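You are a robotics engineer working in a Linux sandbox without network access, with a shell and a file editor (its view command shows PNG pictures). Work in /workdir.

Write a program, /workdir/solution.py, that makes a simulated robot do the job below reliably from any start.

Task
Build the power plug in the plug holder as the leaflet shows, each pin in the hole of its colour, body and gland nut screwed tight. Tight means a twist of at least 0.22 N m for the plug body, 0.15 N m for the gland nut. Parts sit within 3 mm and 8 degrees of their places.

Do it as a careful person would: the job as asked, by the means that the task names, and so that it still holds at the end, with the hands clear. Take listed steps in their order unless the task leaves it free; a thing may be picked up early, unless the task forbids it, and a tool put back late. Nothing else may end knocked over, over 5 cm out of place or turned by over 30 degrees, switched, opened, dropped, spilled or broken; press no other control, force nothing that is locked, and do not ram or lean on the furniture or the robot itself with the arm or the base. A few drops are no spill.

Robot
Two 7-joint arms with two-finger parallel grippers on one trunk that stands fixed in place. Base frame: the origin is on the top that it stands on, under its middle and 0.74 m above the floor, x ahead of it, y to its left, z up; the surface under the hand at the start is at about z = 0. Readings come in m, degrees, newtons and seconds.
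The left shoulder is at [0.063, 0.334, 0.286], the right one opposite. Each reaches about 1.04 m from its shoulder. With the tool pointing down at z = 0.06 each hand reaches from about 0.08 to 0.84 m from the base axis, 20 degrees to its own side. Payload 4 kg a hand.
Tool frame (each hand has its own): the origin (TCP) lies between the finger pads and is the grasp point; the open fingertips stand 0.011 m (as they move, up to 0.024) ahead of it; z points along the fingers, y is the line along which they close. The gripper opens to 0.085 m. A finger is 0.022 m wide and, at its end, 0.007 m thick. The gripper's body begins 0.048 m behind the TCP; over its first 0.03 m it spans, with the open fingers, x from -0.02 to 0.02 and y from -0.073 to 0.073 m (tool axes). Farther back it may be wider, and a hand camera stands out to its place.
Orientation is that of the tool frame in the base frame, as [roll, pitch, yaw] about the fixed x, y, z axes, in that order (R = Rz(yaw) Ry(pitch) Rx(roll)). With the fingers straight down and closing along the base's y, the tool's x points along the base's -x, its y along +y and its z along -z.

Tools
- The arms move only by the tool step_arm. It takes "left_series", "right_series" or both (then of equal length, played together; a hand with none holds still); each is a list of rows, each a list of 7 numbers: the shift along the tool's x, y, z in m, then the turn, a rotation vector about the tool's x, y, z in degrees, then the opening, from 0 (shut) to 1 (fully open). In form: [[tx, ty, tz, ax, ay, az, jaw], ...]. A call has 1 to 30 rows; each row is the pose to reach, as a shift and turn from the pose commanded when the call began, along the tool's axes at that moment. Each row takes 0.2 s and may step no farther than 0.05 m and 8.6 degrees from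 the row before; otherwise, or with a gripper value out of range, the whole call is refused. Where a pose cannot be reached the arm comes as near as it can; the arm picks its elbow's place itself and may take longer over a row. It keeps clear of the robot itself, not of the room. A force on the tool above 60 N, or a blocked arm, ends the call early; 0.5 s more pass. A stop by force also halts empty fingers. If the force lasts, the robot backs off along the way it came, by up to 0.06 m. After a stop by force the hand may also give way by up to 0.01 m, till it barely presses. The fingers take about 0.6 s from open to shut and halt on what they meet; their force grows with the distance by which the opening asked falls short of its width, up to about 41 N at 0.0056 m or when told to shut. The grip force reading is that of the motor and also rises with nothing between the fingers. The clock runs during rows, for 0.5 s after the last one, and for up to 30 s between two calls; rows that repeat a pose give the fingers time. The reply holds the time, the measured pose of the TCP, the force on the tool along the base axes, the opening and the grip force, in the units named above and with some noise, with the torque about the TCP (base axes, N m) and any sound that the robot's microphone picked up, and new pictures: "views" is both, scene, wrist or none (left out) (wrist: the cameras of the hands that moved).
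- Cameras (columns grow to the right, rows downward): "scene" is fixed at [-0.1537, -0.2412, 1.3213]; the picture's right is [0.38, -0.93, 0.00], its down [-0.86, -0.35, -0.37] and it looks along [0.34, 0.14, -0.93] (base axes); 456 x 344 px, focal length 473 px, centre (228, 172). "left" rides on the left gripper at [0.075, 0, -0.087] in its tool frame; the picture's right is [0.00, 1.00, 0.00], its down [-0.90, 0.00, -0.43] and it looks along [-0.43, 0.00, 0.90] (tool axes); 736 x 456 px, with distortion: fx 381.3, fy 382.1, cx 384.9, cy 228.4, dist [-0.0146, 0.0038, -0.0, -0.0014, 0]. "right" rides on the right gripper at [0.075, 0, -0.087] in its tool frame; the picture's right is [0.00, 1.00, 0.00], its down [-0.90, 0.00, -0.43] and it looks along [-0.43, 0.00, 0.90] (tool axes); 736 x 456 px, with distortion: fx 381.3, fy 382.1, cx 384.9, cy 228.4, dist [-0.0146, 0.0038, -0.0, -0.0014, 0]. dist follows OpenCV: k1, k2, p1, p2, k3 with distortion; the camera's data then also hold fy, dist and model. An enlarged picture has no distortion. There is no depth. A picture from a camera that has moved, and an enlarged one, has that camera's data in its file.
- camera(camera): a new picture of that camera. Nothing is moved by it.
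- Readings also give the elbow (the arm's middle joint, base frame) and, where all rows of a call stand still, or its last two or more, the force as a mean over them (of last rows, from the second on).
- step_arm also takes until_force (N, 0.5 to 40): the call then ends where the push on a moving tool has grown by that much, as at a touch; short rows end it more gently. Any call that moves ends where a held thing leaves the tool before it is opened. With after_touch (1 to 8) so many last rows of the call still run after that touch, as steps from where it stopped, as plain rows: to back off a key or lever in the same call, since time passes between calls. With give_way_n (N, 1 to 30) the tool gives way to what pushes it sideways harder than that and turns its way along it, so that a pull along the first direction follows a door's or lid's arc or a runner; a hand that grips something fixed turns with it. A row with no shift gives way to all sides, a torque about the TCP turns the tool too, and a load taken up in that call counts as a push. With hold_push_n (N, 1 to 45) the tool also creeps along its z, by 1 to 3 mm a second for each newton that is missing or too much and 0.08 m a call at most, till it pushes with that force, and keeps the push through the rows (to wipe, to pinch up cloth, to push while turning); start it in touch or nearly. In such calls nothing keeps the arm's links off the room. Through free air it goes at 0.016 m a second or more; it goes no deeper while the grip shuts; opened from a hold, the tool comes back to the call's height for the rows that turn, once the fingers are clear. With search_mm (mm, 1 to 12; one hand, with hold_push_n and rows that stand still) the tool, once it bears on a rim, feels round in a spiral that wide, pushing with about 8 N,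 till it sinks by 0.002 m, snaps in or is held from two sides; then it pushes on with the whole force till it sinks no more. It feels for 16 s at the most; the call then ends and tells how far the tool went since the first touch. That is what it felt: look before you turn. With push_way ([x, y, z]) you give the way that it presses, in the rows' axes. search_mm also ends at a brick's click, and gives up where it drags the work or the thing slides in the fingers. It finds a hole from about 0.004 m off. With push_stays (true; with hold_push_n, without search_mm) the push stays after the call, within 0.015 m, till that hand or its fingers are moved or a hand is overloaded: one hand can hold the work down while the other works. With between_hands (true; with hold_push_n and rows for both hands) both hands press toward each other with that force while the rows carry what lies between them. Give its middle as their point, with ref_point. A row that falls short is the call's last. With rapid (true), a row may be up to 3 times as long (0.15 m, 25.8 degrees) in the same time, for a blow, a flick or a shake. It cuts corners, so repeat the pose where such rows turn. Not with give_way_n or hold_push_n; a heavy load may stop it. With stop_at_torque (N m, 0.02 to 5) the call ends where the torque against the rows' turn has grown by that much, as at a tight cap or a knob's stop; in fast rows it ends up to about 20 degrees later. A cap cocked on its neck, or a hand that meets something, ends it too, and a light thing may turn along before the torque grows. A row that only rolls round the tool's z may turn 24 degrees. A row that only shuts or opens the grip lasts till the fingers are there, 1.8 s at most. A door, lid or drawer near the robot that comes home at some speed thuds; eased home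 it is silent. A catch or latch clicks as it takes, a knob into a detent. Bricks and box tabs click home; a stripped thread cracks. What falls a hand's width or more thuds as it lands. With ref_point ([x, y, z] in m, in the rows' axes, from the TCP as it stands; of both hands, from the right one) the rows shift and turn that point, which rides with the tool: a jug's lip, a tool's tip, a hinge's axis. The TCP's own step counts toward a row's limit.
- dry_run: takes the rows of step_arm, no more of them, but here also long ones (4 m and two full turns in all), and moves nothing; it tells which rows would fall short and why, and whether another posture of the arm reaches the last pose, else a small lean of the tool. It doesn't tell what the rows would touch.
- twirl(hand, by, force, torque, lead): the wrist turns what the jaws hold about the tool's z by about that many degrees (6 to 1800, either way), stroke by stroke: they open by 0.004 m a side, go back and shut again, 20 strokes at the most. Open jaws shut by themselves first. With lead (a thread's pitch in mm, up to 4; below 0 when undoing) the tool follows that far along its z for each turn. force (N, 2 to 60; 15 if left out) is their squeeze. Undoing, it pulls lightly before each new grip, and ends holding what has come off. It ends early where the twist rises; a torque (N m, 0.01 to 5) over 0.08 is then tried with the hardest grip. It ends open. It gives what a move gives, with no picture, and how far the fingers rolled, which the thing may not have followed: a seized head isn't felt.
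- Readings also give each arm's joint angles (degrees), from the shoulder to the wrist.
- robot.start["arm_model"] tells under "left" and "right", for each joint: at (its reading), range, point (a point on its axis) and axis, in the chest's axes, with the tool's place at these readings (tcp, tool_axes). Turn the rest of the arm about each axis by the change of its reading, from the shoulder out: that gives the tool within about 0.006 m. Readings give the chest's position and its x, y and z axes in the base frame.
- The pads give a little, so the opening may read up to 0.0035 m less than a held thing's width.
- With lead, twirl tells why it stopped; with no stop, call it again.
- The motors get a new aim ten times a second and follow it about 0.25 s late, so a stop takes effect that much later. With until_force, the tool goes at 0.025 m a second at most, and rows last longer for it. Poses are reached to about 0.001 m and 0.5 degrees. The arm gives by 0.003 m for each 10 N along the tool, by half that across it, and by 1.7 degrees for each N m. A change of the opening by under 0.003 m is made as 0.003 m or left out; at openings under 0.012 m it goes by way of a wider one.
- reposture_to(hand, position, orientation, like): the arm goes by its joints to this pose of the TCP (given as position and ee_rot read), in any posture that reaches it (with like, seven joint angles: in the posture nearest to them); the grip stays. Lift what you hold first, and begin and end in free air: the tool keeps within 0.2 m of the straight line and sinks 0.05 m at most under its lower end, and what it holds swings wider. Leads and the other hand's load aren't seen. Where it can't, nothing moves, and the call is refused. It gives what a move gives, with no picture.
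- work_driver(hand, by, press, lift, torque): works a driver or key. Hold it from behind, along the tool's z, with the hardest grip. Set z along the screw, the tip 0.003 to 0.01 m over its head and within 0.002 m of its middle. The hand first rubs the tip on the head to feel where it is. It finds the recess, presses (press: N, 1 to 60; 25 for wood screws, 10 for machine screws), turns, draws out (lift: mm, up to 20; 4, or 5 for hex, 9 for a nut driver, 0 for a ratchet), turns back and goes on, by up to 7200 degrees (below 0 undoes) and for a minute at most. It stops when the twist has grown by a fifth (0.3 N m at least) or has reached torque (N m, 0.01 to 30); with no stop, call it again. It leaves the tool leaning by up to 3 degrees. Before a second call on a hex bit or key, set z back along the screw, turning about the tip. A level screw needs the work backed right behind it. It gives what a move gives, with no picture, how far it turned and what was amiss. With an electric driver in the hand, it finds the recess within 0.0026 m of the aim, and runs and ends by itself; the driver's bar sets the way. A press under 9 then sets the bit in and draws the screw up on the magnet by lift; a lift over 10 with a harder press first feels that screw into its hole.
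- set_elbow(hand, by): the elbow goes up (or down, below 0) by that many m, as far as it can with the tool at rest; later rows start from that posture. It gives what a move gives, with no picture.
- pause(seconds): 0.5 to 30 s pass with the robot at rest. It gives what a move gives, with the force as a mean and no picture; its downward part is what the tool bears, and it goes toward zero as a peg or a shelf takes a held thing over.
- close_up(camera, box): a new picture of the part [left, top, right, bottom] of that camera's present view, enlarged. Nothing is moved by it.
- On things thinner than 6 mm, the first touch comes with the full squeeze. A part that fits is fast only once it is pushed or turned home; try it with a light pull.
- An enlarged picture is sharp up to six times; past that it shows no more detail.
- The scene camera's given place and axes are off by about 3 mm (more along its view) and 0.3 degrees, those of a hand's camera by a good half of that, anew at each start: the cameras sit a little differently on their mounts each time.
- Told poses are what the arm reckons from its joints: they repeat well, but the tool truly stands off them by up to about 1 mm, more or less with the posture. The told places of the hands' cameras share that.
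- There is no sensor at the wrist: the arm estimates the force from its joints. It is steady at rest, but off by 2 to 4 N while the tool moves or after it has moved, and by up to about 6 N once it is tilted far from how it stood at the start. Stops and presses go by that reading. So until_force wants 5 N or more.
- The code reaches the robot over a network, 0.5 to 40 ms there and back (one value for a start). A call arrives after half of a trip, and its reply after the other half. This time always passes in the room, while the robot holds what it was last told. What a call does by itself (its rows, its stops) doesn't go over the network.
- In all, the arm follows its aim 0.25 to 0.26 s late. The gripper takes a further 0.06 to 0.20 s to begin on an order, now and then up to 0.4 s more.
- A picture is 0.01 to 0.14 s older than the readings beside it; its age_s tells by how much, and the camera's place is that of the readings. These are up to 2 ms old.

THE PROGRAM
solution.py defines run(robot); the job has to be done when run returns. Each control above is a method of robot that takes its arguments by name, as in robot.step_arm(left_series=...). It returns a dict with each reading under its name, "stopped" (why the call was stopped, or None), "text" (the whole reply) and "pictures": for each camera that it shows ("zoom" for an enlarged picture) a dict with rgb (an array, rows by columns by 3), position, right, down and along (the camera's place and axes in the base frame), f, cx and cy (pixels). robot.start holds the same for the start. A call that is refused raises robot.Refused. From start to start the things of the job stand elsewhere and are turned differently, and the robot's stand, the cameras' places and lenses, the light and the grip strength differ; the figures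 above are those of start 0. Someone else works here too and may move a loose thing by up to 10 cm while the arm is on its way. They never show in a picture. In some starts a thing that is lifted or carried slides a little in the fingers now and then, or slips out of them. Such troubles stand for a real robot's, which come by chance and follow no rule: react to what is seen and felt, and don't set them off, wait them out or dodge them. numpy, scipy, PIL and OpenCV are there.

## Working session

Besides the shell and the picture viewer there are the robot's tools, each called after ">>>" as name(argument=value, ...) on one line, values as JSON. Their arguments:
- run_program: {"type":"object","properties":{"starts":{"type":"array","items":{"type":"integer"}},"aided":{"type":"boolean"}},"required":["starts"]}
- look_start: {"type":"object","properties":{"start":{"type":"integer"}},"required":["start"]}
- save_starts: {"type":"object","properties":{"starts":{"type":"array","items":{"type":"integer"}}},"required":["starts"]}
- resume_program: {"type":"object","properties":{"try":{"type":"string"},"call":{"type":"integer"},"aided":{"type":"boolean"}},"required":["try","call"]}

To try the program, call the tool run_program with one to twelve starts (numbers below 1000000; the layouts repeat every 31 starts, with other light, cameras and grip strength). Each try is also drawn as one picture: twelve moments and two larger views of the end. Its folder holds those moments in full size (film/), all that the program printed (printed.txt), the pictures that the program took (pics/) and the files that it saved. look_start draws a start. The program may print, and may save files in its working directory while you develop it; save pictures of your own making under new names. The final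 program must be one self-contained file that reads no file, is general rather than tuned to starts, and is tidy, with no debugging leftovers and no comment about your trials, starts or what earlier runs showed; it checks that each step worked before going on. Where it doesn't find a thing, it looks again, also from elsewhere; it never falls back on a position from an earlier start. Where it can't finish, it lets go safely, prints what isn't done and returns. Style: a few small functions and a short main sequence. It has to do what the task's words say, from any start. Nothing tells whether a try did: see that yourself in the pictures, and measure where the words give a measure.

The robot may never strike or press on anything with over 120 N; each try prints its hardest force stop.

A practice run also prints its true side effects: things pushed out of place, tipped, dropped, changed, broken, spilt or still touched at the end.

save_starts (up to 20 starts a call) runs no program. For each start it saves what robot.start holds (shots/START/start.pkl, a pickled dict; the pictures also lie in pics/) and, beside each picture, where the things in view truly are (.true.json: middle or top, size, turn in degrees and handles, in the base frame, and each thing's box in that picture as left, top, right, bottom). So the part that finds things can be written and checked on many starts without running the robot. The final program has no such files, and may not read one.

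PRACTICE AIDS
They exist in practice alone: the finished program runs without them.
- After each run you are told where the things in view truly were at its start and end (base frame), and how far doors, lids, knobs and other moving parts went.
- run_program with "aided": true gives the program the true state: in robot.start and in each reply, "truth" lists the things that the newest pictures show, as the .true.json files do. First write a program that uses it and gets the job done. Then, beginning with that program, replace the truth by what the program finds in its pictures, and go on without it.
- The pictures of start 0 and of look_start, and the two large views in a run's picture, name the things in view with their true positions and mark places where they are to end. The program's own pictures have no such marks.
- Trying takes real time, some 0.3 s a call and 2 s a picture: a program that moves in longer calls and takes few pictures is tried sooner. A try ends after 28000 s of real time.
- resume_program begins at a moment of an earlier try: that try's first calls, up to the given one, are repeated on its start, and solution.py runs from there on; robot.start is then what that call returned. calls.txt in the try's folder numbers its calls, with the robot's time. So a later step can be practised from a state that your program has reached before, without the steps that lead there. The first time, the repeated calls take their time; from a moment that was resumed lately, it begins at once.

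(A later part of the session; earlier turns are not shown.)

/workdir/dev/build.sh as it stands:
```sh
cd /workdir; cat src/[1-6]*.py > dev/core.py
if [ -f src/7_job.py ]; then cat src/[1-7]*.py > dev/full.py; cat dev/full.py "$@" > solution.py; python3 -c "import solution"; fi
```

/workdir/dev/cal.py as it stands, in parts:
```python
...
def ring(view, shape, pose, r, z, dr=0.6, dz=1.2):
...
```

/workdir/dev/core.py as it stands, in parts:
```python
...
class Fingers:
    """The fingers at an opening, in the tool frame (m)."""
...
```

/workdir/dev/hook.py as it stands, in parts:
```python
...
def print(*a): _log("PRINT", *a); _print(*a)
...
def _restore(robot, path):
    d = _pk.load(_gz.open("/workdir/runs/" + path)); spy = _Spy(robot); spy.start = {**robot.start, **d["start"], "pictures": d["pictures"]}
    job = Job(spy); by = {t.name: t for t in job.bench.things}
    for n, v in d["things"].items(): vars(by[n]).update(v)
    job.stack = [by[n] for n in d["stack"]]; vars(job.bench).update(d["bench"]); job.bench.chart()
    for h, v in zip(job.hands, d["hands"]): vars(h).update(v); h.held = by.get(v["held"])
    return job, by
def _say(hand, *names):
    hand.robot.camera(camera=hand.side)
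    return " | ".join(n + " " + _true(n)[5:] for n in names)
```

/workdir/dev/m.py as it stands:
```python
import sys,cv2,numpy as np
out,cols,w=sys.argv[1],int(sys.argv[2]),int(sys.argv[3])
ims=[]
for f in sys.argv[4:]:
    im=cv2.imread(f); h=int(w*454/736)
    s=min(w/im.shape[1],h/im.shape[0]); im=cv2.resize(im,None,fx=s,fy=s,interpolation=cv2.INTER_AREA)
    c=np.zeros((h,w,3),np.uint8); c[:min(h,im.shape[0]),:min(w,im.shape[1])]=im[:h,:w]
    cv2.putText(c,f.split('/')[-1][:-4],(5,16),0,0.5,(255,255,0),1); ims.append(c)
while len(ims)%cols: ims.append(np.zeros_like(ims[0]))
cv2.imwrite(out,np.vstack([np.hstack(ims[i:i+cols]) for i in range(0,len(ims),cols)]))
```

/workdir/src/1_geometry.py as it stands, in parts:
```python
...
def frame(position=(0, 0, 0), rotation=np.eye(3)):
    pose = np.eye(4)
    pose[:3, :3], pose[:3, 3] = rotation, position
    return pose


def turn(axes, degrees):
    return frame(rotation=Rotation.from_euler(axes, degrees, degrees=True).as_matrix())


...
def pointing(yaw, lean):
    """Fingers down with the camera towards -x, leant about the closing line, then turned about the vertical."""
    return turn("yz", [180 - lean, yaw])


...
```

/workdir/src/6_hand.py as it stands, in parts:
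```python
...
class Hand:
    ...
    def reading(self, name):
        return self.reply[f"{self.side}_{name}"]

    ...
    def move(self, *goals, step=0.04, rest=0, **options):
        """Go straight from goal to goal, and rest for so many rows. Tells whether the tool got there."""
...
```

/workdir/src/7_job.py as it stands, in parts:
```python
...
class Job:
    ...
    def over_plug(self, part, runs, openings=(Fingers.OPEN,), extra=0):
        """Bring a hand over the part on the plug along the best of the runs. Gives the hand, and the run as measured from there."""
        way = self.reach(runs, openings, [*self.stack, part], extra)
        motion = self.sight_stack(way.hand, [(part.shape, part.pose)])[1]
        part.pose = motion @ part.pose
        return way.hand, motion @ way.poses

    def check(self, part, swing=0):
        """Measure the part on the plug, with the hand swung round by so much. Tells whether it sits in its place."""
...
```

```bash
cd /workdir && ls runs/040_start4 | head -20; sed -n 55,125p runs/040_start4/log.txt | cut -c1-220
```

```text
calls.txt
film
film.png
log.txt
o001_glance.jpg
o002_glance.jpg
o003_glance.jpg
o004_glance.jpg
o005_glance.jpg
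o006_rack.jpg
o007_sight_shell.jpg
o008_sight_shell.jpg
o009_sight_shell.jpg
o010_held_shell.jpg
o011_stack.jpg
o012_insert.jpg
o013_stack.jpg
o014_check_shell.jpg
o015_sight_carrier.jpg
o016_sight_carrier.jpg
 214.8 #126 PRINT Trying again: the fingers missed the carrier.
 214.8 #126 plan carrier right lean 0 yaw -28 cost 0.08 at [331.37 267.72  42.61] [0.3s]
 217.6 #128    travel right glide  2.8s [ 58.  59. -24.  46.  21.  79.  77.] off [ -9. -27.  23. -10.]
 218.6 #130 sight carrier True o26 [0.9, 0.9, 0.81, 0.81] [ 0. -0. -0. -0. -0. -0.] [331.3 267.5  14.9] yaw -43.3 tilt 0 true [332. 267.  15.] yaw -43 tilt 0 [0.8s]
 221.6 #133 sight carrier True o27 [0.89] [ 0.1  0.   0.1 -0.   0.  -0. ] [331.4 267.5  15. ] yaw -43.3 tilt 0 true [332. 267.  15.] yaw -43 tilt 0 [0.1s]
 225.7 #136 PRINT Trying again: the fingers missed the carrier.
 225.7 #136 plan carrier right lean 0 yaw -28 cost 0.08 at [331.47 267.48  42.68] [0.3s]
 228.3 #138    travel right glide  2.6s [ 58.  59. -24.  46.  21.  79.  77.] off [ -9. -26.  23. -10.]
 229.3 #140 sight carrier True o28 [0.91, 0.91, 0.82, 0.81] [ 0.  0. -0. -0. -0. -0.] [331.2 267.4  14.8] yaw -43.3 tilt 0 true [332. 267.  15.] yaw -43 tilt 0 [0.8s]
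 232.2 #143 sight carrier True o29 [0.89] [0.2 0.  0.1 0.  0.  0. ] [331.4 267.3  14.9] yaw -43.3 tilt 0 true [332. 267.  15.] yaw -43 tilt 0 [0.1s]
 236.5 #146 PRINT Trying again: the fingers missed the carrier.
 236.5 #146 plan carrier right lean 0 yaw -28 cost 0.08 at [331.43 267.3   42.62] [0.3s]
 239.1 #148    travel right glide  2.6s [ 58.  59. -24.  46.  21.  79.  77.] off [ -9. -26.  23. -10.]
 240.1 #150 sight carrier True o30 [0.91, 0.91, 0.81, 0.81] [ 0. -0.  0.  0. -0. -0.] [331.6 267.6  15. ] yaw -43.3 tilt 0 true [332. 267.  15.] yaw -43 tilt 0 [0.9s]
 243.0 #153 sight carrier True o31 [0.88] [ 0.1 -0.3  0.  -0.   0.   0. ] [331.4 267.4  15. ] yaw -43.3 tilt 0 true [332. 267.  15.] yaw -43 tilt 0 [0.1s]
 247.4 #156 PRINT Trying again: the fingers missed the carrier.
 247.4 #156 plan carrier right lean 0 yaw -28 cost 0.08 at [331.48 267.35  42.7 ] [0.3s]
 249.8 #158    travel right glide  2.4s [ 58.  59. -24.  46.  21.  79.  77.] off [ -8. -26.  23. -10.]
 250.8 #160 sight carrier True o32 [0.9, 0.9, 0.81, 0.81] [ 0.  -0.  -0.2  0.  -0.  -0. ] [331.5 267.3  14.8] yaw -43.3 tilt 0 true [332. 267.  15.] yaw -43 tilt 0 [0.9s]
 253.7 #163 sight carrier True o33 [0.89] [ 0.1  0.1  0.1 -0.   0.   0. ] [331.6 267.4  14.9] yaw -43.3 tilt 0 true [332. 267.  15.] yaw -43 tilt 0 [0.1s]
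 257.8 #166 PRINT Trying again: the fingers missed the carrier.
 257.8 #166 plan carrier right lean 0 yaw -28 cost 0.08 at [331.59 267.35  42.62] [0.3s]
 260.5 #168    travel right glide  2.7s [ 58.  58. -24.  46.  21.  79.  77.] off [ -8. -26.  23. -10.]
 261.6 #170 sight carrier True o34 [0.9, 0.9, 0.81, 0.81] [-0.1  0.   0.  -0.  -0.  -0. ] [331.5 267.5  14.9] yaw -43.3 tilt 0 true [332. 267.  15.] yaw -43 tilt 0 [0.9s]
 264.5 #173 sight carrier True o35 [0.89] [-0.2  0.  -0.  -0.   0.   0. ] [331.4 267.6  14.9] yaw -43.3 tilt 0 true [332. 267.  15.] yaw -43 tilt 0 [0.1s]
 268.6 #176 PRINT Trying again: the fingers missed the carrier.
 268.6 #176 plan carrier right lean 0 yaw -28 cost 0.08 at [331.42 267.63  42.6 ] [0.3s]
 271.2 #178    travel right glide  2.6s [ 58.  59. -24.  46.  21.  78.  77.] off [ -9. -26.  23. -10.]
 272.2 #180 sight carrier True o36 [0.91, 0.91, 0.81, 0.81] [ 0.1 -0.2  0.  -0.  -0.  -0. ] [331.3 267.4  14.9] yaw -43.3 tilt 0 true [332. 267.  15.] yaw -43 tilt 0 [0.9s]
 275.1 #183 sight carrier True o37 [0.89] [-0.1  0.1 -0.  -0.   0.   0. ] [331.3 267.5  14.9] yaw -43.3 tilt 0 true [332. 267.  15.] yaw -43 tilt 0 [0.1s]
 279.5 #186 PRINT Trying again: the fingers missed the carrier.
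 279.5 #186 plan carrier right lean 0 yaw -28 cost 0.08 at [331.33 267.51  42.6 ] [0.3s]
 282.1 #188    travel right glide  2.6s [ 58.  59. -24.  46.  21.  79.  77.] off [ -8. -26.  23. -10.]
 283.1 #190 sight carrier True o38 [0.9, 0.9, 0.81, 0.81] [ 0.1 -0.1 -0.   0.   0.  -0. ] [331.3 267.4  14.9] yaw -43.3 tilt 0 true [332. 267.  15.] yaw -43 tilt 0 [0.9s]
 286.1 #193 sight carrier True o39 [0.88] [-0.1  0.3  0.  -0.   0.   0. ] [331.4 267.6  14.9] yaw -43.3 tilt 0 true [332. 267.  15.] yaw -43 tilt 0 [0.1s]
 290.0 #196 PRINT Trying again: the fingers missed the carrier.
 290.0 #196 plan carrier right lean 0 yaw -28 cost 0.08 at [331.46 267.65  42.6 ] [0.3s]
 292.6 #198    travel right glide  2.6s [ 58.  59. -24.  46.  21.  79.  77.] off [ -8. -26.  23. -10.]
 293.7 #200 sight carrier True o40 [0.91, 0.91, 0.81, 0.81] [ 0.3 -0.3  0.   0.  -0.  -0. ] [331.4 267.2  14.9] yaw -43.3 tilt 0 true [332. 267.  15.] yaw -43 tilt 0 [1.0s]
 296.7 #203 sight carrier True o41 [0.89] [-0.3  0.4  0.1 -0.   0.   0. ] [331.4 267.7  15. ] yaw -43.3 tilt 0 true [332. 267.  15.] yaw -43 tilt 0 [0.1s]
 300.8 #206 PRINT Trying again: the fingers missed the carrier.
 300.8 #206 plan carrier right lean 0 yaw -28 cost 0.08 at [331.47 267.72  42.69] [0.3s]
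 303.2 #208    travel right glide  2.4s [ 58.  59. -24.  46.  21.  79.  78.] off [ -8. -26.  23. -10.]
 304.3 #210 sight carrier True o42 [0.91, 0.91, 0.81, 0.81] [ 0. -0.  0. -0. -0. -0.] [331.4 267.3  15. ] yaw -43.4 tilt 0 true [332. 267.  15.] yaw -43 tilt 0 [1.0s]
 307.3 #213 sight carrier True o43 [0.88] [-0.3  0.1  0.2 -0.   0.   0.1] [331.2 267.6  15.2] yaw -43.2 tilt 0 true [332. 267.  15.] yaw -43 tilt 0 [0.1s]
 311.2 #216 PRINT Trying again: the fingers missed the carrier.
 311.2 #216 plan carrier right lean 0 yaw -28 cost 0.08 at [331.25 267.63  42.92] [0.3s]
 313.6 #218    travel right glide  2.4s [ 58.  59. -24.  46.  21.  79.  78.] off [ -8. -26.  23. -10.]
 314.7 #220 sight carrier True o44 [0.91, 0.91, 0.81, 0.81] [ 0.  0. -0.  0. -0. -0.] [331.2 267.3  14.9] yaw -43.4 tilt 0 true [332. 267.  15.] yaw -43 tilt 0 [0.9s]
 317.6 #223 sight carrier True o45 [0.88] [-0.1  0.3  0.1  0.   0.1  0.1] [331.3 267.7  15.1] yaw -43.2 tilt 0 true [332. 267.  15.] yaw -43 tilt 0 [0.1s]
 321.6 #226 PRINT Trying again: the fingers missed the carrier.
 321.6 #226 plan carrier right lean 0 yaw -28 cost 0.08 at [331.38 267.67  42.76] [0.3s]
 324.2 #228    travel right glide  2.6s [ 58.  59. -24.  46.  21.  79.  78.] off [ -8. -26.  23. -10.]
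 325.3 #230 sight carrier True o46 [0.91, 0.91, 0.81, 0.81] [ 0.  0. -0.  0.  0.  0.] [331.4 267.5  15. ] yaw -43.4 tilt 0 true [332. 267.  15.] yaw -43 tilt 0 [0.9s]
 328.1 #233 sight carrier True o47 [0.89] [-0.1  0.   0.  -0.   0.   0.1] [331.3 267.6  15. ] yaw -43.2 tilt 0 true [332. 267.  15.] yaw -43 tilt 0 [0.1s]
 332.3 #236 PRINT Trying again: the fingers missed the carrier.
 332.3 #236 plan carrier right lean 0 yaw -28 cost 0.08 at [331.33 267.59  42.7 ] [0.3s]
 334.9 #238    travel right glide  2.6s [ 58.  59. -24.  46.  21.  79.  78.] off [ -9. -26.  23. -10.]
 335.9 #240 sight carrier True o48 [0.91, 0.91, 0.82, 0.81] [ 0.  0. -0.  0. -0. -0.] [331.3 267.8  14.8] yaw -43.3 tilt 0 true [332. 267.  15.] yaw -43 tilt 0 [0.9s]
 338.9 #243 sight carrier True o49 [0.89] [ 0.1 -0.1  0.3 -0.   0.  -0. ] [331.3 267.7  15.1] yaw -43.3 tilt 0 true [332. 267.  15.] yaw -43 tilt 0 [0.1s]
 343.2 #246 PRINT Trying again: the fingers missed the carrier.
 343.2 #246 plan carrier right lean 0 yaw -28 cost 0.08 at [331.36 267.65  42.8 ] [0.3s]
 345.8 #248    travel right glide  2.6s [ 58.  58. -24.  46.  21.  79.  78.] off [ -9. -26.  23. -10.]
 346.9 #250 sight carrier True o50 [0.91, 0.91, 0.81, 0.81] [-0.  -0.2 -0.2 -0.  -0.  -0. ] [331.1 267.5  14.9] yaw -43.3 tilt 0 true [332. 267.  15.] yaw -43 tilt 0 [0.9s]
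 349.8 #253 sight carrier True o51 [0.89] [ 0.3  0.2  0.1 -0.   0.   0. ] [331.4 267.5  15. ] yaw -43.2 tilt 0 true [332. 267.  15.] yaw -43 tilt 0 [0.1s]
 354.1 #256 PRINT Trying again: the fingers missed the carrier.
 354.1 #256 plan carrier right lean 0 yaw -28 cost 0.08 at [331.48 267.45  42.67] [0.3s]
 356.5 #258    travel right glide  2.4s [ 58.  59. -24.  46.  21.  79.  78.] off [ -8. -26.  23. -10.]
 357.5 #260 sight carrier True o52 [0.91, 0.91, 0.81, 0.81] [-0.3  0.  -0.1  0.  -0.  -0.1] [331.3 267.6  14.8] yaw -43.3 tilt 0 true [332. 267.  15.] yaw -43 tilt 0 [0.8s]
 360.3 #263 sight carrier True o53 [0.89] [ 0.2 -0.1  0.3 -0.   0.   0. ] [331.4 267.4  15.1] yaw -43.3 tilt 0 true [332. 267.  15.] yaw -43 tilt 0 [0.1s]
 364.3 #266 PRINT Trying again: the fingers missed the carrier.
```

```bash
cd /workdir && sed -n 1,42p runs/040_start4/log.txt | cut -c1-220; sed -n 80,92p runs/040_start4/calls.txt | cut -c1-330
```

```text
  25.4 #11     travel right glide  22.6s [-34. -41. -19. 116. -19.  79.  15.] off [-56. -11. -28.  46.]
  32.3 #15     travel right glide  5.9s [ 31.  -7. -14. 103. -19. 102. 135.] off [-9. -8. -0.  1.]
  39.4 #19     travel right glide  6.1s [ 86.  43.   7.  32.  20. 100. -77.] off [ 2.  6. -4.  1.]
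  46.6 #23     travel right glide  6.1s [ 46.  33. -47.  61.  -2.  96.  92.] off [-26. -52.  24. -18.]
  72.1 #35     travel left JOINTS  24.5s [  1. -42.  -9. 118.  17.  94. -66.] off [-3. -0. -1.  2.]
  73.1 #37  search 5 holder [241. 225.  17.] tilt 0; rack [ 231. -112.   18.] tilt 0; body [174. 356.  29.] tilt 90; shell [208. 134.  32.] tilt 0; nut [ 350. -173.   17.] tilt 0; carrier [333. 266.  15.] tilt 0; grommet
  86.3 #38     travel left glide  13.2s [ 44.  33. -33.  83.  18.  70. -79.] off [-17. -29.  16. -14.]
  87.4 #40  read_rack o6 [0.67] [-0.6  1.7 -0.5 -0.  -0.1  0.1] [('green', -148), ('brown', -34), ('black', -186), ('grey ', -72), ('blue ', -110)] [0.4s]
  87.4 #40  STATE build_in shell
  87.4 #40  plan shell right lean 0 yaw -152 cost 0.21 at [207.56 133.68  51.06] [0.5s]
 105.7 #48     travel right JOINTS  18.3s [ 71.  31.  -1.  90.   0.  59. -44.] off [-1. -1.  0. -0.]
 106.7 #50  sight shell True o7 [0.49, 0.51, 0.52, 0.46] [ 0.   0.  -0.1 -0.  -0.   0.5] [205.9 134.2  32. ] yaw 133.6 tilt 0 true [205. 136.  32.] yaw 134 tilt 0 [1.5s]
 106.7 #50  plan shell right lean 0 yaw -196 cost 0.05 at [205.89 134.22  51.07] [0.5s]
 110.5 #51     travel right glide  3.8s [ 79.  31.  10.  90.  -6.  59. -84.] off [ 8. 12. -7.  6.]
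 111.5 #53  sight shell True o8 [0.5, 0.48, 0.46, 0.48] [ 0.1 -0.6 -0.1 -0.1  0.1  0. ] [206.2 134.7  31.9] yaw 133.7 tilt 0 true [205. 136.  32.] yaw 134 tilt 0 [1.6s]
 115.1 #56  sight shell True o9 [0.53] [ 0.1  0.5  0.  -0.   0.  -0.2] [205.8 134.5  31.9] yaw 133.5 tilt 0 true [205. 136.  32.] yaw 134 tilt 0 [0.1s]
 124.2 #61     travel right glide shell 2.1s [ 73.  44.  -3.  80.   3.  56. -47.] off [ 0.  0. -0. -0.]
 125.2 #63  sight_held shell o10 [0.59, 0.59, 0.58, 0.43, 0.59] [-0.1  0.1 -4.1 -0.1 -0.3 -0.7] right lean 0 yaw -150 cost 0.10 at [241.19 225.44  61.18] 0.0589 [0.3s]
 125.2 #64  sight_stack o11 [0.63] [ 1.3  0.5 -0.8 -0.   0.1  0.1] [0.1s]
 129.1 #66     step_arm STOP stopped in row 9 (right hand): until_force [-0.6  2.8 -0.2] z 0.0812 []
 147.4 #67     FEEL [ -0.7  -0.5 -20. ] ["right joints allow a turn about the tool's z of: [170.0, -250.0]", 'the right tool went since the first touch: [-0.0007, -0.0005, 0.0]']
 147.4 #67     let_go shell part at [ 0.5  0.3  1.  -0.4  0.6  1.9] [1.8 3.1 8.3]
 150.1 #69  insert o12 [0.67] [ 0.  0. -0. -0.  0.  0.] [0.5s]
 151.4 #70     travel right glide  1.3s [ 72.  47.   0.  72.  -0.  61. -56.] off [ 0. -0.  0.  0.]
 152.4 #72  sight_stack o13 [0.77] [-0.3  0.1  0.3 -0.  -0.  -0.1] [0.1s]
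 152.4 #73  check shell True o14 [0.54, 0.52, 0.2] [ 1.   0.2  0.4  0.  -0.1  2.1] [ 1.1  0.2  0.4  0.  -0.1  2.1] true [238. 225.  42.] yaw -178 tilt 0 [0.4s]
 152.4 #73  STATE build_in carrier
 152.4 #73  plan carrier right lean 0 yaw -208 cost 0.07 at [333.11 266.1   42.69] [0.3s]
 154.9 #74     travel right glide  2.5s [ 69.  56.  10.  47.  -9.  78. -89.] off [ 4. 11. -9.  5.]
 156.0 #76  sight carrier True o15 [0.44, 0.89, 0.8, 0.79] [-0.  -0.  -0.2  0.  -0.1 -1.6] [331.4 267.5  14.9] yaw -43.3 tilt 0 true [332. 267.  15.] yaw -43 tilt 0 [0.9s]
 156.0 #76  plan carrier right lean 0 yaw -28 cost 0.16 at [331.36 267.55  42.61] [0.3s]
 163.1 #78     travel right glide  7.1s [ 58.  59. -24.  46.  21.  79.  77.] off [ -9. -27.  23. -10.]
 164.1 #80  sight carrier True o16 [0.91, 0.9, 0.81, 0.81] [-0.2 -0.1  0.  -0.1  0.2 -0.1] [331.1 267.7  14.9] yaw -43.3 tilt 0 true [332. 267.  15.] yaw -43 tilt 0 [0.9s]
 167.0 #83  sight carrier True o17 [0.88] [ 0.3  0.   0.  -0.   0.1  0. ] [331.4 267.5  14.9] yaw -43.3 tilt 0 true [332. 267.  15.] yaw -43 tilt 0 [0.1s]
 171.0 #86  PRINT Trying again: the fingers missed the carrier.
 171.0 #86  plan carrier right lean 0 yaw -28 cost 0.08 at [331.38 267.52  42.64] [0.3s]
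 173.8 #88     travel right glide  2.8s [ 58.  59. -24.  46.  21.  79.  77.] off [ -9. -27.  23. -10.]
 174.8 #90  sight carrier True o18 [0.9, 0.9, 0.81, 0.81] [ 0. -0. -0. -0.  0. -0.] [331.4 267.3  14.8] yaw -43.2 tilt 0 true [332. 267.  15.] yaw -43 tilt 0 [1.0s]
 177.8 #93  sight carrier True o19 [0.89] [-0.3 -0.   0.3 -0.   0.  -0. ] [331.2 267.5  15.1] yaw -43.3 tilt 0 true [332. 267.  15.] yaw -43 tilt 0 [0.1s]
 181.8 #96  PRINT Trying again: the fingers missed the carrier.
 181.8 #96  plan carrier right lean 0 yaw -28 cost 0.08 at [331.25 267.54  42.82] [0.3s]
 184.5 #98     travel right glide  2.7s [ 58.  58. -24.  46.  21.  78.  77.] off [ -9. -27.  23. -10.]
80 164.2 s close_up
81 166.0 s step_arm
82 167.0 s pause
83 167.1 s close_up
84 168.3 s step_arm
85 170.1 s step_arm
86 171.0 s step_arm
87 172.7 s step_arm
88 173.8 s step_arm
89 174.8 s pause
90 174.9 s close_up
91 176.8 s step_arm
92 177.8 s pause
```

```bash
cd /workdir && grep -n "ring" runs/040_start3/log.txt | sed -n 3,50p | cut -c1-230
```

```text
124: 350.6 #234 plan ring left lean 0 yaw -246 cost 0.79 at [ 343.09 -127.05   27.1 ] [0.5s]
126: 354.9 #237 sight ring True o66 [0.92] [-0.9  1.8 -0.7 -0.1 -0.  -0. ] [ 366.8 -114.1    3.3] yaw -5.7 tilt 0 true [ 367. -114.    4.] yaw 102 tilt 0 [0.1s]
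127: 357.0 #240 sight ring True o67 [0.92] [ 0.   0.3  0.4 -0.  -0.   0. ] [ 366.8 -113.8    3.7] yaw -5.7 tilt 0 true [ 367. -114.    4.] yaw 102 tilt 0 [0.1s]
130: 363.8 #245 PRINT Trying again: the ring slipped out of the fingers.
132: 369.9 #249 search 1 ring [364. -77.   4.] tilt 0;  [[1.1, -0.5, -2.1], [0.0, 0.0, 0.0]] [0.3s]
133: 369.9 #249 plan ring left lean 0 yaw -167 cost 0.79 at [ 370.27 -103.26   27.1 ] [0.4s]
135: 374.4 #252 sight ring True o69 [0.92] [-1.3 -0.2 -0.8 -0.  -0.1 -0. ] [362.9 -77.3   3.2] yaw -1.9 tilt 0 true [363. -77.   4.] yaw 103 tilt 0 [0.1s]
136: 376.5 #255 sight ring True o70 [0.92] [-0.6  0.1  0.4  0.  -0.   0. ] [362.3 -77.1   3.6] yaw -1.9 tilt 0 true [363. -77.   4.] yaw 103 tilt 0 [0.1s]
137: 386.1 #260    travel left glide ring 3.2s [ 46.  14. -10. 126.   5.  40. -45.] off [ -8. -10.   4.  -4.]
138: 387.1 #262 sight_held ring o71 [0.69, 0.75, 0.74, 0.79, 0.71] [ 0.2  0.1 -3.   1.  -7.   0. ] left lean -1 yaw -195 cost 0.08 at [283.37  47.95 130.14] 0.0051 [0.2s]
140: 390.7 #265    let_go ring part at [  0.2  -1.2  47.6  -0.    0.1 150. ] [-0.6 -0.6  0.9]
144: 395.1 #271 check ring False o75 [0.49, 0.54, 0.51, 0.37, 0.38, 0.49, 0.44, 0.45, 0.54] [-0.9  0.1 -1.  -2.5  0.3  0. ] [ -1.   -0.1   6.9  -2.5 -13.7  -0.3] true [290.  73.  72.] yaw 79 tilt 19 [1.5s]
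145: 395.1 #271 STATE unhook ring
151: 412.6 #283 check ring False o78 [0.75, 0.53, 0.51, 0.46, 0.44, 0.38, 0.8, 0.72, 0.67] [ 1.  -0.1  0.7  4.8 -0.2  0. ] [  -0.2   -0.6    9.   -14.3  -12.5 -133.5] true [289.  74.  71.] yaw 78 tilt 16 [1.5s]
152: 412.6 #283 STATE unhook ring
158: 451.1 #303 check ring False o81 [0.49, 0.54, 0.42, 0.3, 0.39, 0.46, 0.81, 0.46, 0.47] [ 0.8  0.3  0.8  4.2 -1.2  0. ] [   0.2   -0.7    9.2  -15.8  -12.3 -133.4] true [289.  74.  71.] yaw 78 tilt 16 [1.4s]
159: 451.1 #303 STATE unhook ring
165: 466.8 #315 check ring False o84 [0.53, 0.53, 0.37, 0.39, 0.43, 0.46, 0.71, 0.44, 0.45] [ 0.8  0.3  0.8  4.2 -0.5  0. ] [   0.2   -0.6    9.1  -15.   -11.9 -133.5] true [289.  74.  71.] yaw 78 tilt 16 [1.3s]
166: 466.8 #315 STATE unhook ring
172: 482.3 #327 check ring False o87 [0.49, 0.47, 0.39, 0.41, 0.49, 0.47, 0.78, 0.46, 0.43] [ 0.8  0.3  0.8  4.2 -0.9  0. ] [   0.2   -0.7    9.2  -15.5  -12.2 -133.5] true [289.  74.  71.] yaw 78 tilt 16 [1.4s]
173: 482.3 #327 STATE unhook ring
179: 497.9 #339 check ring False o90 [0.5, 0.5, 0.4, 0.43, 0.47, 0.41, 0.8, 0.46, 0.48] [ 0.8  0.3  0.8  4.2 -0.9  0. ] [   0.2   -0.7    9.1  -15.4  -12.1 -133.5] true [289.  74.  71.] yaw 78 tilt 16 [1.4s]
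180: 497.9 #339 STATE unhook ring
186: 513.6 #351 check ring False o93 [0.47, 0.5, 0.36, 0.42, 0.46, 0.46, 0.81, 0.44, 0.48] [ 0.8  0.3  0.8  4.2 -0.7  0. ] [   0.2   -0.7    9.2  -15.2  -12.1 -133.5] true [289.  74.  71.] yaw 78 tilt 16 [1.4s]
187: 513.6 #351 STATE unhook ring
193: 529.1 #363 check ring False o96 [0.49, 0.52, 0.4, 0.4, 0.45, 0.45, 0.68, 0.45, 0.5] [ 0.9  0.3  0.8  4.2 -0.8  0. ] [   0.2   -0.7    9.1  -15.3  -12.1 -133.5] true [289.  74.  71.] yaw 78 tilt 16 [1.3s]
194: 529.1 #363 STATE unhook ring
200: 544.7 #375 check ring False o99 [0.49, 0.5, 0.36, 0.42, 0.45, 0.44, 0.78, 0.46, 0.48] [ 0.8  0.3  0.8  4.3 -1.2  0. ] [   0.2   -0.6    9.1  -15.7  -12.4 -133.4] true [289.  74.  71.] yaw 78 tilt 16 [1.3s]
201: 544.7 #375 STATE unhook ring
207: 560.1 #387 check ring False o102 [0.47, 0.49, 0.43, 0.41, 0.45, 0.44, 0.8, 0.45, 0.5] [ 0.8  0.3  0.9  4.2 -0.9  0. ] [   0.2   -0.6    9.2  -15.5  -12.1 -133.5] true [289.  74.  71.] yaw 78 tilt 16 [1.3s]
208: 560.1 #387 STATE unhook ring
214: 575.6 #399 check ring False o105 [0.51, 0.52, 0.35, 0.43, 0.39, 0.44, 0.81, 0.43, 0.45] [ 0.8  0.3  0.8  4.2 -0.8  0. ] [   0.2   -0.6    9.1  -15.3  -12.1 -133.5] true [289.  74.  71.] yaw 78 tilt 16 [1.4s]
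215: 575.6 #399 STATE unhook ring
221: 591.5 #411 check ring False o108 [0.49, 0.5, 0.36, 0.43, 0.47, 0.45, 0.79, 0.46, 0.47] [ 0.8  0.3  0.7  4.1 -0.7  0. ] [   0.2   -0.6    9.   -15.2  -12.  -133.5] true [289.  74.  71.] yaw 78 tilt 16 [1.3s]
222: 591.5 #411 STATE unhook ring
228: 607.0 #423 check ring False o111 [0.54, 0.52, 0.38, 0.39, 0.47, 0.45, 0.81, 0.46, 0.47] [ 0.8  0.3  0.7  4.1 -0.8  0. ] [   0.2   -0.7    9.   -15.3  -12.  -133.5] true [289.  74.  71.] yaw 78 tilt 16 [1.2s]
229: 607.0 #423 STATE unhook ring
235: 622.6 #435 check ring False o114 [0.51, 0.51, 0.37, 0.4, 0.44, 0.41, 0.7, 0.44, 0.48] [ 0.8  0.3  0.8  4.1 -0.8  0. ] [   0.2   -0.6    9.1  -15.3  -12.  -133.5] true [289.  74.  71.] yaw 78 tilt 16 [1.4s]
236: 622.6 #435 STATE unhook ring
242: 638.4 #447 check ring False o117 [0.5, 0.5, 0.36, 0.45, 0.46, 0.45, 0.83, 0.46, 0.48] [ 0.8  0.3  0.7  4.1 -0.6  0. ] [   0.2   -0.6    9.   -15.1  -11.9 -133.5] true [289.  74.  71.] yaw 78 tilt 16 [1.4s]
243: 638.4 #447 STATE unhook ring
249: 654.0 #459 check ring False o120 [0.47, 0.49, 0.37, 0.44, 0.47, 0.43, 0.81, 0.44, 0.46] [ 0.8  0.3  0.9  4.2 -0.8  0. ] [   0.2   -0.6    9.2  -15.3  -12.2 -133.5] true [289.  74.  71.] yaw 78 tilt 16 [1.5s]
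250: 654.0 #459 STATE unhook ring
256: 669.8 #471 check ring False o123 [0.51, 0.5, 0.32, 0.4, 0.46, 0.43, 0.81, 0.43, 0.48] [ 0.8  0.3  0.9  4.3 -0.9  0. ] [   0.2   -0.6    9.2  -15.4  -12.2 -133.5] true [289.  74.  71.] yaw 78 tilt 16 [1.4s]
257: 669.8 #471 STATE unhook ring
263: 685.4 #483 check ring False o126 [0.48, 0.5, 0.35, 0.35, 0.44, 0.44, 0.54, 0.44, 0.48] [ 0.9  0.3  1.   4.3 -0.4  0. ] [   0.2   -0.7    9.3  -14.8  -12.  -133.5] true [289.  74.  71.] yaw 78 tilt 16 [1.4s]
264: 685.4 #483 STATE unhook ring
270: 701.1 #495 check ring False o129 [0.49, 0.48, 0.37, 0.4, 0.43, 0.48, 0.79, 0.45, 0.49] [ 0.8  0.2  0.9  4.3 -1.   0. ] [   0.2   -0.6    9.2  -15.6  -12.3 -133.4] true [289.  74.  71.] yaw 78 tilt 16 [1.4s]
```

```bash
cd /workdir && sed -n 140,160p runs/040_start3/log.txt | cut -c1-230; ls runs/040_start3/st | tr '\n' ' '; python3 dev/m.py dev/a.png 3 500 runs/040_start3/o075_check_ring.jpg runs/040_start3/o078_check_ring.jpg runs/040_start3/o081_check_ring.jpg
```

```text
 390.7 #265    let_go ring part at [  0.2  -1.2  47.6  -0.    0.1 150. ] [-0.6 -0.6  0.9]
 393.2 #267 insert o73 [0.96] [ 0.1 -0.4 -0.   0.   0.  -0. ] [1.0s]
 394.0 #268    travel left glide  0.8s [ 40.  18.  -9. 120.   4.  42. -38.] off [-6. -8.  4. -4.]
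 395.1 #270 sight_stack o74 [0.69] [-0.2 -0.1 -0.5  0.1  0.2 -0. ] [0.9s]
 395.1 #271 check ring False o75 [0.49, 0.54, 0.51, 0.37, 0.38, 0.49, 0.44, 0.45, 0.54] [-0.9  0.1 -1.  -2.5  0.3  0. ] [ -1.   -0.1   6.9  -2.5 -13.7  -0.3] true [290.  73.  72.] yaw 79 tilt 19 [1.5s]
 395.1 #271 STATE unhook ring
 399.5 #272    travel left glide  4.4s [ 24.  21. -31. 118.  15.  45.  40.] off [ 18.  28. -18.  19.]
 400.5 #274 sight_stack o76 [0.69] [ 0.2  0.2 -0.2  0.2 -0.3  0.1] [0.9s]
 410.8 #279 unhook  [1.0s]
 411.6 #280    travel left glide  0.8s [ 23.  21. -31. 119.  16.  44.  39.] off [-26. -33.  16. -17.]
 412.6 #282 sight_stack o77 [0.64] [ 0.1  0.1  0.5  0.4  1.1 -0. ] [0.8s]
 412.6 #283 check ring False o78 [0.75, 0.53, 0.51, 0.46, 0.44, 0.38, 0.8, 0.72, 0.67] [ 1.  -0.1  0.7  4.8 -0.2  0. ] [  -0.2   -0.6    9.   -14.3  -12.5 -133.5] true [289.  74.  71.] yaw 78 tilt 16 [1.5s]
 412.6 #283 STATE unhook ring
 437.7 #292    travel right JOINTS  25.1s [ 58.  31.  -3.  97.   2.  53. -92.] off [-0. -1.  1. -0.]
 438.7 #294 sight_stack o79 [0.61] [ 0.5  2.6  0.1 -0.   0.3  0.1] [0.8s]
 449.1 #299 unhook  [1.1s]
 450.1 #300    travel right glide  1.0s [  62.   31.    2.   97.   -1.   52. -104.] off [ 1.  2. -1.  1.]
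 451.1 #302 sight_stack o80 [0.62] [ 0.8 -0.6 -0.  -0.   0.  -0.1] [0.9s]
 451.1 #303 check ring False o81 [0.49, 0.54, 0.42, 0.3, 0.39, 0.46, 0.81, 0.46, 0.47] [ 0.8  0.3  0.8  4.2 -1.2  0. ] [   0.2   -0.7    9.2  -15.8  -12.3 -133.4] true [289.  74.  71.] yaw 78 tilt 16 [1.4s]
 451.1 #303 STATE unhook ring
 453.4 #304    travel right glide  2.3s [ 60.  30.  -1.  97.   1.  53. -95.] off [ 0.  0.  0. -0.]
117.pkl 139.pkl 161.pkl 183.pkl 205.pkl 234.pkl 271.pkl 283.pkl 29.pkl 303.pkl 315.pkl 327.pkl 339.pkl 351.pkl 363.pkl 375.pkl 387.pkl 399.pkl 411.pkl 423.pkl 435.pkl 447.pkl 459.pkl 471.pkl 483.pkl 495.pkl 507.pkl 519.pkl 531.pkl 543.pkl 555.pkl 567.pkl 61.pkl 87.pkl 
```

View /workdir/dev/a.png

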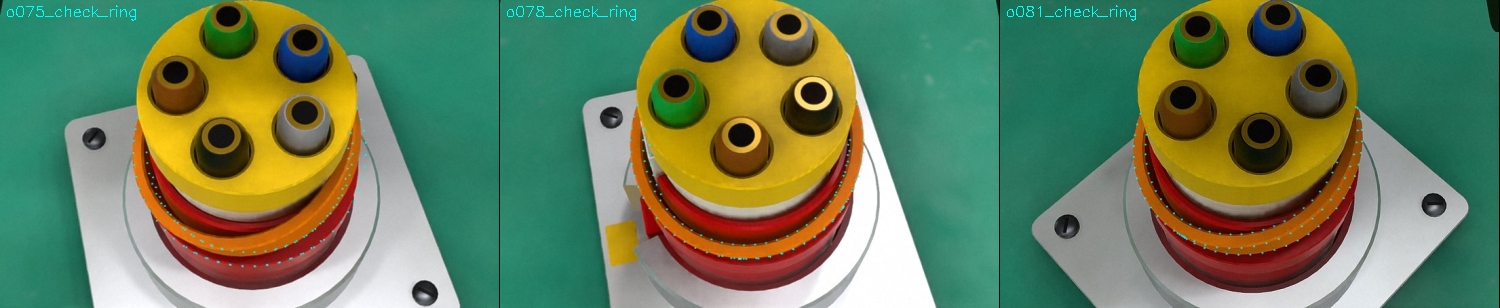

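```bash
cd /workdir && cat > dev/exp.py <<'EOF'
def run(robot):
    job, by = _restore(robot, "040_start3/st/303.pkl"); ring = by["ring"]
    low = np.degrees(np.arctan2(ring.pose[1, 2], ring.pose[0, 2])); print("low", low, "place", ring.place[:3,3]*1000)
    half, tip = Fingers.OPEN / 2, Fingers(Fingers.OPEN).tip
    for depth in (0.0278, 0.0268, 0.0258):
        path = [(half, 0.0005), (0.031, 0.0005), (depth, 0.0005), (depth, 0.004), (depth, 0.007), (depth, 0.010), (depth, 0.013), (half, 0.013), (half, 0.08)]
        runs = [[frame(ring.place[:3, 3]) @ turn("z", low) @ frame((radius - half, 0, height + tip)) @ pointing(yaw, 0) for radius, height in path] for yaw in (-90, 90)]
        hand, poses = job.over_plug(ring, runs)
        for p, pose in zip(path, poses):
            hand.move(pose, step=0.003 if p[0] < 0.035 else 0.01)
            print(p, ((hand.pose - pose)[:3, 3] * 1000).round(1), hand.reading("ft_force"), _say(hand, "ring", "shell"))
        if job.check(ring): break
EOF
sh dev/build.sh dev/hook.py dev/exp.py
```

```text
(no output)
```

>>> resume_program(try="040_start3", call=303, aided=true)

```text
start 3: the program ran to its end; ended at 506 s after 75 calls; force stops 0; side effects: none; picture: runs/041_start3/film.png
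truly, at the start (base frame, m): plug shell middle [0.251, 0.223, 0.032], turned -50.0 degrees; contact carrier middle [0.157, 0.333, 0.015], turned -112.0 degrees; green contact pin middle [0.28, -0.298, 0.049], turned -90.0 degrees; brown contact pin middle [0.28, -0.184, 0.048], turned -90.0 degrees; grey contact pin middle [0.28, -0.222, 0.048], turned -90.0 degrees; blue contact pin middle [0.28, -0.26, 0.048], turned -90.0 degrees; pin retainer middle [0.426, 0.318, 0.006], turned -40.0 degrees; sealing ring middle [0.367, -0.114, 0.004], turned -168.0 degrees; clamping cage middle [0.442, -0.299, 0.012], turned -3.0 degrees; cable grommet middle [0.331, -0.364, 0.013], turned -4.0 degrees; plug body middle [0.451, 0.018, 0.03], turned -27.0 degrees; gland nut middle [0.197, -0.314, 0.017], turned 58.0 degrees; parts carton middle [0.655, -0.39, 0.075], turned -92.0 degrees; leaflet middle [0.646, -0.008, 0.133], turned -98.0 degrees
truly, at the end (base frame, m): plug shell middle [0.288, 0.075, 0.042], turned -89.0 degrees; contact carrier middle [0.288, 0.075, 0.069], turned -88.0 degrees; green contact pin middle [0.274, 0.074, 0.062], turned -73.0 degrees; brown contact pin middle [0.285, 0.06, 0.063], turned -30.0 degrees; black contact pin middle [0.302, 0.066, 0.063], turned -29.0 degrees; grey contact pin middle [0.301, 0.084, 0.063], turned -83.0 degrees; blue contact pin middle [0.284, 0.089, 0.063], turned -58.0 degrees; pin retainer middle [0.289, 0.075, 0.092], turned -88.0 degrees; sealing ring middle [0.289, 0.074, 0.071], turned 168.0 degrees; clamping cage middle [0.442, -0.299, 0.012], turned -3.0 degrees; cable grommet middle [0.331, -0.364, 0.013], turned -4.0 degrees; plug body middle [0.451, 0.018, 0.03], turned -27.0 degrees; gland nut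 middle [0.197, -0.314, 0.017], turned 58.0 degrees; leaflet middle [0.646, -0.008, 0.133], turned -98.0 degrees
.] yaw 78 tilt 16 | shell [288.  75.  42.] yaw -179 tilt 0
(0.0425, 0.08) [ 0.3 -0.2  0.1] [1.9, 0.4, -0.5] ring [289.  74.  71.] yaw 78 tilt 16 | shell [288.  75.  42.] yaw -179 tilt 0
(0.0425, 0.0005) [-0.6 -0.2 -0.6] [0.9, -1.3, 0.4] ring [289.  74.  71.] yaw 78 tilt 16 | shell [288.  75.  42.] yaw -179 tilt 0
(0.031, 0.0005) [ 0.3 -0.4 -0.3] [-0.3, 1.2, -0.2] ring [289.  74.  71.] yaw 78 tilt 16 | shell [288.  75.  42.] yaw -179 tilt 0
(0.0268, 0.0005) [-0.1 -0.7  0.1] [-0.1, -0.4, -0.2] ring [289.  74.  71.] yaw 78 tilt 16 | shell [288.  75.  42.] yaw -179 tilt 0
(0.0268, 0.004) [ 0.2 -0.6  0.1] [-0.3, 0.7, -0.4] ring [289.  74.  71.] yaw 78 tilt 16 | shell [288.  75.  42.] yaw -179 tilt 0
(0.0268, 0.007) [ 0.1 -0.4  0.4] [-0.5, 0.2, -1.7] ring [289.  74.  71.] yaw 78 tilt 16 | shell [288.  75.  42.] yaw -179 tilt 0
(0.0268, 0.01) [-0.  -0.4 -0.3] [-0.4, 0.6, -2.0] ring [289.  74.  71.] yaw 78 tilt 16 | shell [288.  75.  42.] yaw -179 tilt 0
(0.0268, 0.013) [ 0.1 -0.7 -0.1] [-0.5, 1.1, -0.7] ring [289.  74.  71.] yaw 78 tilt 16 | shell [288.  75.  42.] yaw -179 tilt 0
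(0.0425, 0.013) [ 0.3 -0.1 -0.4] [-0.4, 0.2, 0.2] ring [289.  74.  71.] yaw 78 tilt 16 | shell [288.  75.  42.] yaw -179 tilt 0
(0.0425, 0.08) [-0.1 -0.4  0.3] [-0.7, 1.7, -0.7] ring [289.  74.  71.] yaw 78 tilt 16 | shell [288.  75.  42.] yaw -179 tilt 0
(0.0425, 0.0005) [-0.5 -0.9 -0.8] [0.4, 0.3, -1.2] ring [289.  74.  71.] yaw 78 tilt 16 | shell [288.  75.  42.] yaw -179 tilt 0
(0.031, 0.0005) [-0.2 -0.3  0.3] [0.6, -1.8, 1.0] ring [289.  74.  71.] yaw 78 tilt 16 | shell [288.  75.  42.] yaw -179 tilt 0
(0.0258, 0.0005) [-0.7 -0.6 -0.5] [-0.3, 0.1, 1.1] ring [289.  74.  71.] yaw 78 tilt 16 | shell [288.  75.  42.] yaw -179 tilt 0
(0.0258, 0.004) [-0.2 -0.7  0.3] [-0.5, 2.3, 0.7] ring [289.  74.  71.] yaw 78 tilt 16 | shell [288.  75.  42.] yaw -179 tilt 0
(0.0258, 0.007) [-0.1 -0.7 -0. ] [-0.3, 2.8, 0.9] ring [289.  74.  71.] yaw 78 tilt 15 | shell [288.  75.  42.] yaw -179 tilt 0
(0.0258, 0.01) [-0.4 -0.5 -0.4] [-1.2, 0.5, -0.3] ring [289.  74.  71.] yaw 78 tilt 15 | shell [288.  75.  42.] yaw -179 tilt 0
(0.0258, 0.013) [-0.4 -0.7 -0.4] [-1.8, 1.4, 2.0] ring [289.  74.  71.] yaw 78 tilt 15 | shell [288.  75.  42.] yaw -179 tilt 0
(0.0425, 0.013) [-0.3 -0.2 -0. ] [-0.1, -0.8, 0.3] ring [289.  74.  71.] yaw 78 tilt 15 | shell [288.  75.  42.] yaw -179 tilt 0
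(0.0425, 0.08) [-0.5 -0.1 -0. ] [0.2, 0.1, -0.9] ring [289.  74.  71.] yaw 78 tilt 15 | shell [288.  75.  42.] yaw -179 tilt 0
```

```bash
cd /workdir && head -32 runs/041_start3/log.txt | cut -c1-200; ls runs/041_start3/pics | head -80 | tr '\n' ' '
```

```text
   0.0 #0   PRINT low -123.76047699730965 place [287.69  72.33  56.95]
 453.3 #1      travel right glide  453.3s [ 60.  30.  -1.  97.   1.  52. -95.] off [ 0.  0.  0. -0.]
 454.3 #3   sight_stack o1 [0.63] [-0.6  0.4  0.1 -0.   0.  -0. ] [1.1s]
 457.5 #5   PRINT (0.0425, 0.0005) [-0.5 -0.3 -0.2] [-1.4, -1.1, 0.1] ring [289.  74.  71.] yaw 78 tilt 16 | shell [288.  75.  42.] yaw -179 tilt 0
 458.9 #7   PRINT (0.031, 0.0005) [ 0.4  0.1 -0. ] [2.1, 0.8, -1.2] ring [289.  74.  71.] yaw 78 tilt 16 | shell [288.  75.  42.] yaw -179 tilt 0
 459.9 #9   PRINT (0.0278, 0.0005) [-0.3 -0.3 -0.3] [0.8, 0.7, -0.3] ring [289.  74.  71.] yaw 78 tilt 16 | shell [288.  75.  42.] yaw -179 tilt 0
 460.8 #11  PRINT (0.0278, 0.004) [-0.   0.  -0.3] [1.2, 0.7, 1.1] ring [289.  74.  71.] yaw 78 tilt 16 | shell [288.  75.  42.] yaw -179 tilt 0
 461.8 #13  PRINT (0.0278, 0.007) [0.2 0.2 0.2] [1.4, 0.8, 0.3] ring [289.  74.  71.] yaw 78 tilt 16 | shell [288.  75.  42.] yaw -179 tilt 0
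 462.7 #15  PRINT (0.0278, 0.01) [ 0.1  0.1 -0.3] [0.7, 1.7, 1.4] ring [289.  74.  71.] yaw 78 tilt 16 | shell [288.  75.  42.] yaw -179 tilt 0
 463.7 #17  PRINT (0.0278, 0.013) [-0.1  0.   0.2] [1.5, 0.7, -0.4] ring [289.  74.  71.] yaw 78 tilt 16 | shell [288.  75.  42.] yaw -179 tilt 0
 464.6 #19  PRINT (0.0425, 0.013) [ 0.5 -0.2 -0.1] [1.7, 0.2, -0.8] ring [289.  74.  71.] yaw 78 tilt 16 | shell [288.  75.  42.] yaw -179 tilt 0
 466.6 #21  PRINT (0.0425, 0.08) [ 0.3 -0.2  0.1] [1.9, 0.4, -0.5] ring [289.  74.  71.] yaw 78 tilt 16 | shell [288.  75.  42.] yaw -179 tilt 0
 467.6 #22     travel right glide  1.0s [  63.   31.    4.   97.   -2.   52. -107.] off [ 2.  3. -2.  2.]
 468.6 #24  sight_stack o2 [0.61] [ 0.9 -0.5 -0.1  0.  -0.  -0. ] [1.2s]
 468.6 #25  check ring False o3 [0.48, 0.51, 0.38, 0.38, 0.48, 0.44, 0.81, 0.44, 0.5] [ 0.8  0.3  0.8  4.2 -0.9  0. ] [   0.2   -0.6    9.1  -15.4  -12.1 -133.5] true [289.  74.  71.] yaw 78 tilt 16 [
 471.4 #26     travel right glide  2.8s [ 60.  30.  -0.  97.   0.  52. -94.] off [ 1.  1. -0.  1.]
 472.5 #28  sight_stack o4 [0.62] [-0.8  0.8 -0.   0.  -0.   0. ] [1.0s]
 475.6 #30  PRINT (0.0425, 0.0005) [-0.6 -0.2 -0.6] [0.9, -1.3, 0.4] ring [289.  74.  71.] yaw 78 tilt 16 | shell [288.  75.  42.] yaw -179 tilt 0
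 477.0 #32  PRINT (0.031, 0.0005) [ 0.3 -0.4 -0.3] [-0.3, 1.2, -0.2] ring [289.  74.  71.] yaw 78 tilt 16 | shell [288.  75.  42.] yaw -179 tilt 0
 477.9 #34  PRINT (0.0268, 0.0005) [-0.1 -0.7  0.1] [-0.1, -0.4, -0.2] ring [289.  74.  71.] yaw 78 tilt 16 | shell [288.  75.  42.] yaw -179 tilt 0
 478.9 #36  PRINT (0.0268, 0.004) [ 0.2 -0.6  0.1] [-0.3, 0.7, -0.4] ring [289.  74.  71.] yaw 78 tilt 16 | shell [288.  75.  42.] yaw -179 tilt 0
 479.8 #38  PRINT (0.0268, 0.007) [ 0.1 -0.4  0.4] [-0.5, 0.2, -1.7] ring [289.  74.  71.] yaw 78 tilt 16 | shell [288.  75.  42.] yaw -179 tilt 0
 480.8 #40  PRINT (0.0268, 0.01) [-0.  -0.4 -0.3] [-0.4, 0.6, -2.0] ring [289.  74.  71.] yaw 78 tilt 16 | shell [288.  75.  42.] yaw -179 tilt 0
 481.7 #42  PRINT (0.0268, 0.013) [ 0.1 -0.7 -0.1] [-0.5, 1.1, -0.7] ring [289.  74.  71.] yaw 78 tilt 16 | shell [288.  75.  42.] yaw -179 tilt 0
 482.7 #44  PRINT (0.0425, 0.013) [ 0.3 -0.1 -0.4] [-0.4, 0.2, 0.2] ring [289.  74.  71.] yaw 78 tilt 16 | shell [288.  75.  42.] yaw -179 tilt 0
 484.6 #46  PRINT (0.0425, 0.08) [-0.1 -0.4  0.3] [-0.7, 1.7, -0.7] ring [289.  74.  71.] yaw 78 tilt 16 | shell [288.  75.  42.] yaw -179 tilt 0
 485.7 #47     travel right glide  1.1s [  63.   30.    4.   98.   -3.   52. -106.] off [ 2.  4. -2.  2.]
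 486.7 #49  sight_stack o5 [0.62] [ 0.5 -0.8 -0.1  0.   0.  -0.1] [1.0s]
 486.7 #50  check ring False o6 [0.48, 0.52, 0.37, 0.37, 0.46, 0.45, 0.64, 0.4, 0.48] [ 0.9  0.3  1.   4.3 -0.5  0. ] [   0.2   -0.6    9.3  -14.9  -12.1 -133.5] true [289.  74.  71.] yaw 78 tilt 16 [
 489.3 #51     travel right glide  2.6s [ 61.  30.   1.  97.  -0.  52. -94.] off [ 1.  2. -1.  1.]
 490.4 #53  sight_stack o7 [0.63] [-0.5  0.7  0.3 -0.  -0.   0.1] [1.0s]
 493.5 #55  PRINT (0.0425, 0.0005) [-0.5 -0.9 -0.8] [0.4, 0.3, -1.2] ring [289.  74.  71.] yaw 78 tilt 16 | shell [288.  75.  42.] yaw -179 tilt 0
345_zoom.json 345_zoom.png 348_zoom.json 348_zoom.png 350_right.json 350_right.png 352_right.json 352_right.png 354_right.json 354_right.png 356_right.json 356_right.png 358_right.json 358_right.png 360_right.json 360_right.png 362_right.json 362_right.png 364_right.json 364_right.png 366_right.json 366_right.png 369_zoom.json 369_zoom.png 370_zoom.json 370_zoom.png 373_zoom.json 373_zoom.png 376_right.json 376_right.png 378_right.json 378_right.png 380_right.json 380_right.png 382_right.json 382_right.png 384_right.json 384_right.png 386_right.json 386_right.png 388_right.json 388_right.png 390_right.json 390_right.png 392_right.json 392_right.png 395_zoom.json 395_zoom.png 396_zoom.json 396_zoom.png 399_zoom.json 399_zoom.png 401_right.json 401_right.png 403_right.json 403_right.png 405_right.json 405_right.png 407_right.json 407_right.png 409_right.json 409_right.png 411_right.json 411_right.png 413_right.json 413_right.png 416_right.json 416_right.png 418_right.json 418_right.png 421_zoom.json 421_zoom.png 422_zoom.json 422_zoom.png 
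```

```bash
cd /workdir && ls dev runs | tr '\n' ' '; grep -l -i "ring" runs/*/printed.txt | tr '\n' ' '
```

```text
dev: a.png b.png ba.py build.sh cal.py core.py data.py exp.py full.py g1.py g2.py g3.py g4.py g5.py g6.py geo.py he_left.npy he_right.npy hook.py kin.py leaf.png lib0.py m.py meas.py mont.py s.py s_main.py scene_m0.png scene_m1.png scene_m2.png shapes0.py src_v1 t1.py t2.py t3.py t4.py t5.py t6.py tab.py vis.py x_data.py x_lib.py x_main.py xb.sh  runs: 002_start1 004_start0 005_start0 006_start0 007_start0 008_start0 009_start0 010_start0 011_start0 012_start0 013_start0 014_start0 015_start0 016_start0 017_start0 018_start0 019_start0 020_start0 021_start0 022_start0 023_start0 024_start0 025_start0 026_start0 027_start0 028_start0 029_start0 030_start0 031_start0 032_start28 033_start27 033_start28 033_start6 034_start11 034_start13 034_start18 034_start27 034_start29 034_start30 034_start6 034_start7 035_start0 036_start0 037_start0 038_start1 038_start2 038_start3 039_start2 039_start3 039_start4 040_start3 040_start4 041_start3 runs/004_start0/printed.txt runs/005_start0/printed.txt runs/006_start0/printed.txt runs/013_start0/printed.txt runs/014_start0/printed.txt runs/015_start0/printed.txt runs/018_start0/printed.txt runs/020_start0/printed.txt runs/024_start0/printed.txt runs/025_start0/printed.txt runs/026_start0/printed.txt runs/027_start0/printed.txt runs/028_start0/printed.txt runs/035_start0/printed.txt runs/036_start0/printed.txt runs/037_start0/printed.txt runs/038_start2/printed.txt runs/038_start3/printed.txt runs/040_start3/printed.txt runs/040_start4/printed.txt runs/041_start3/printed.txt 
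```

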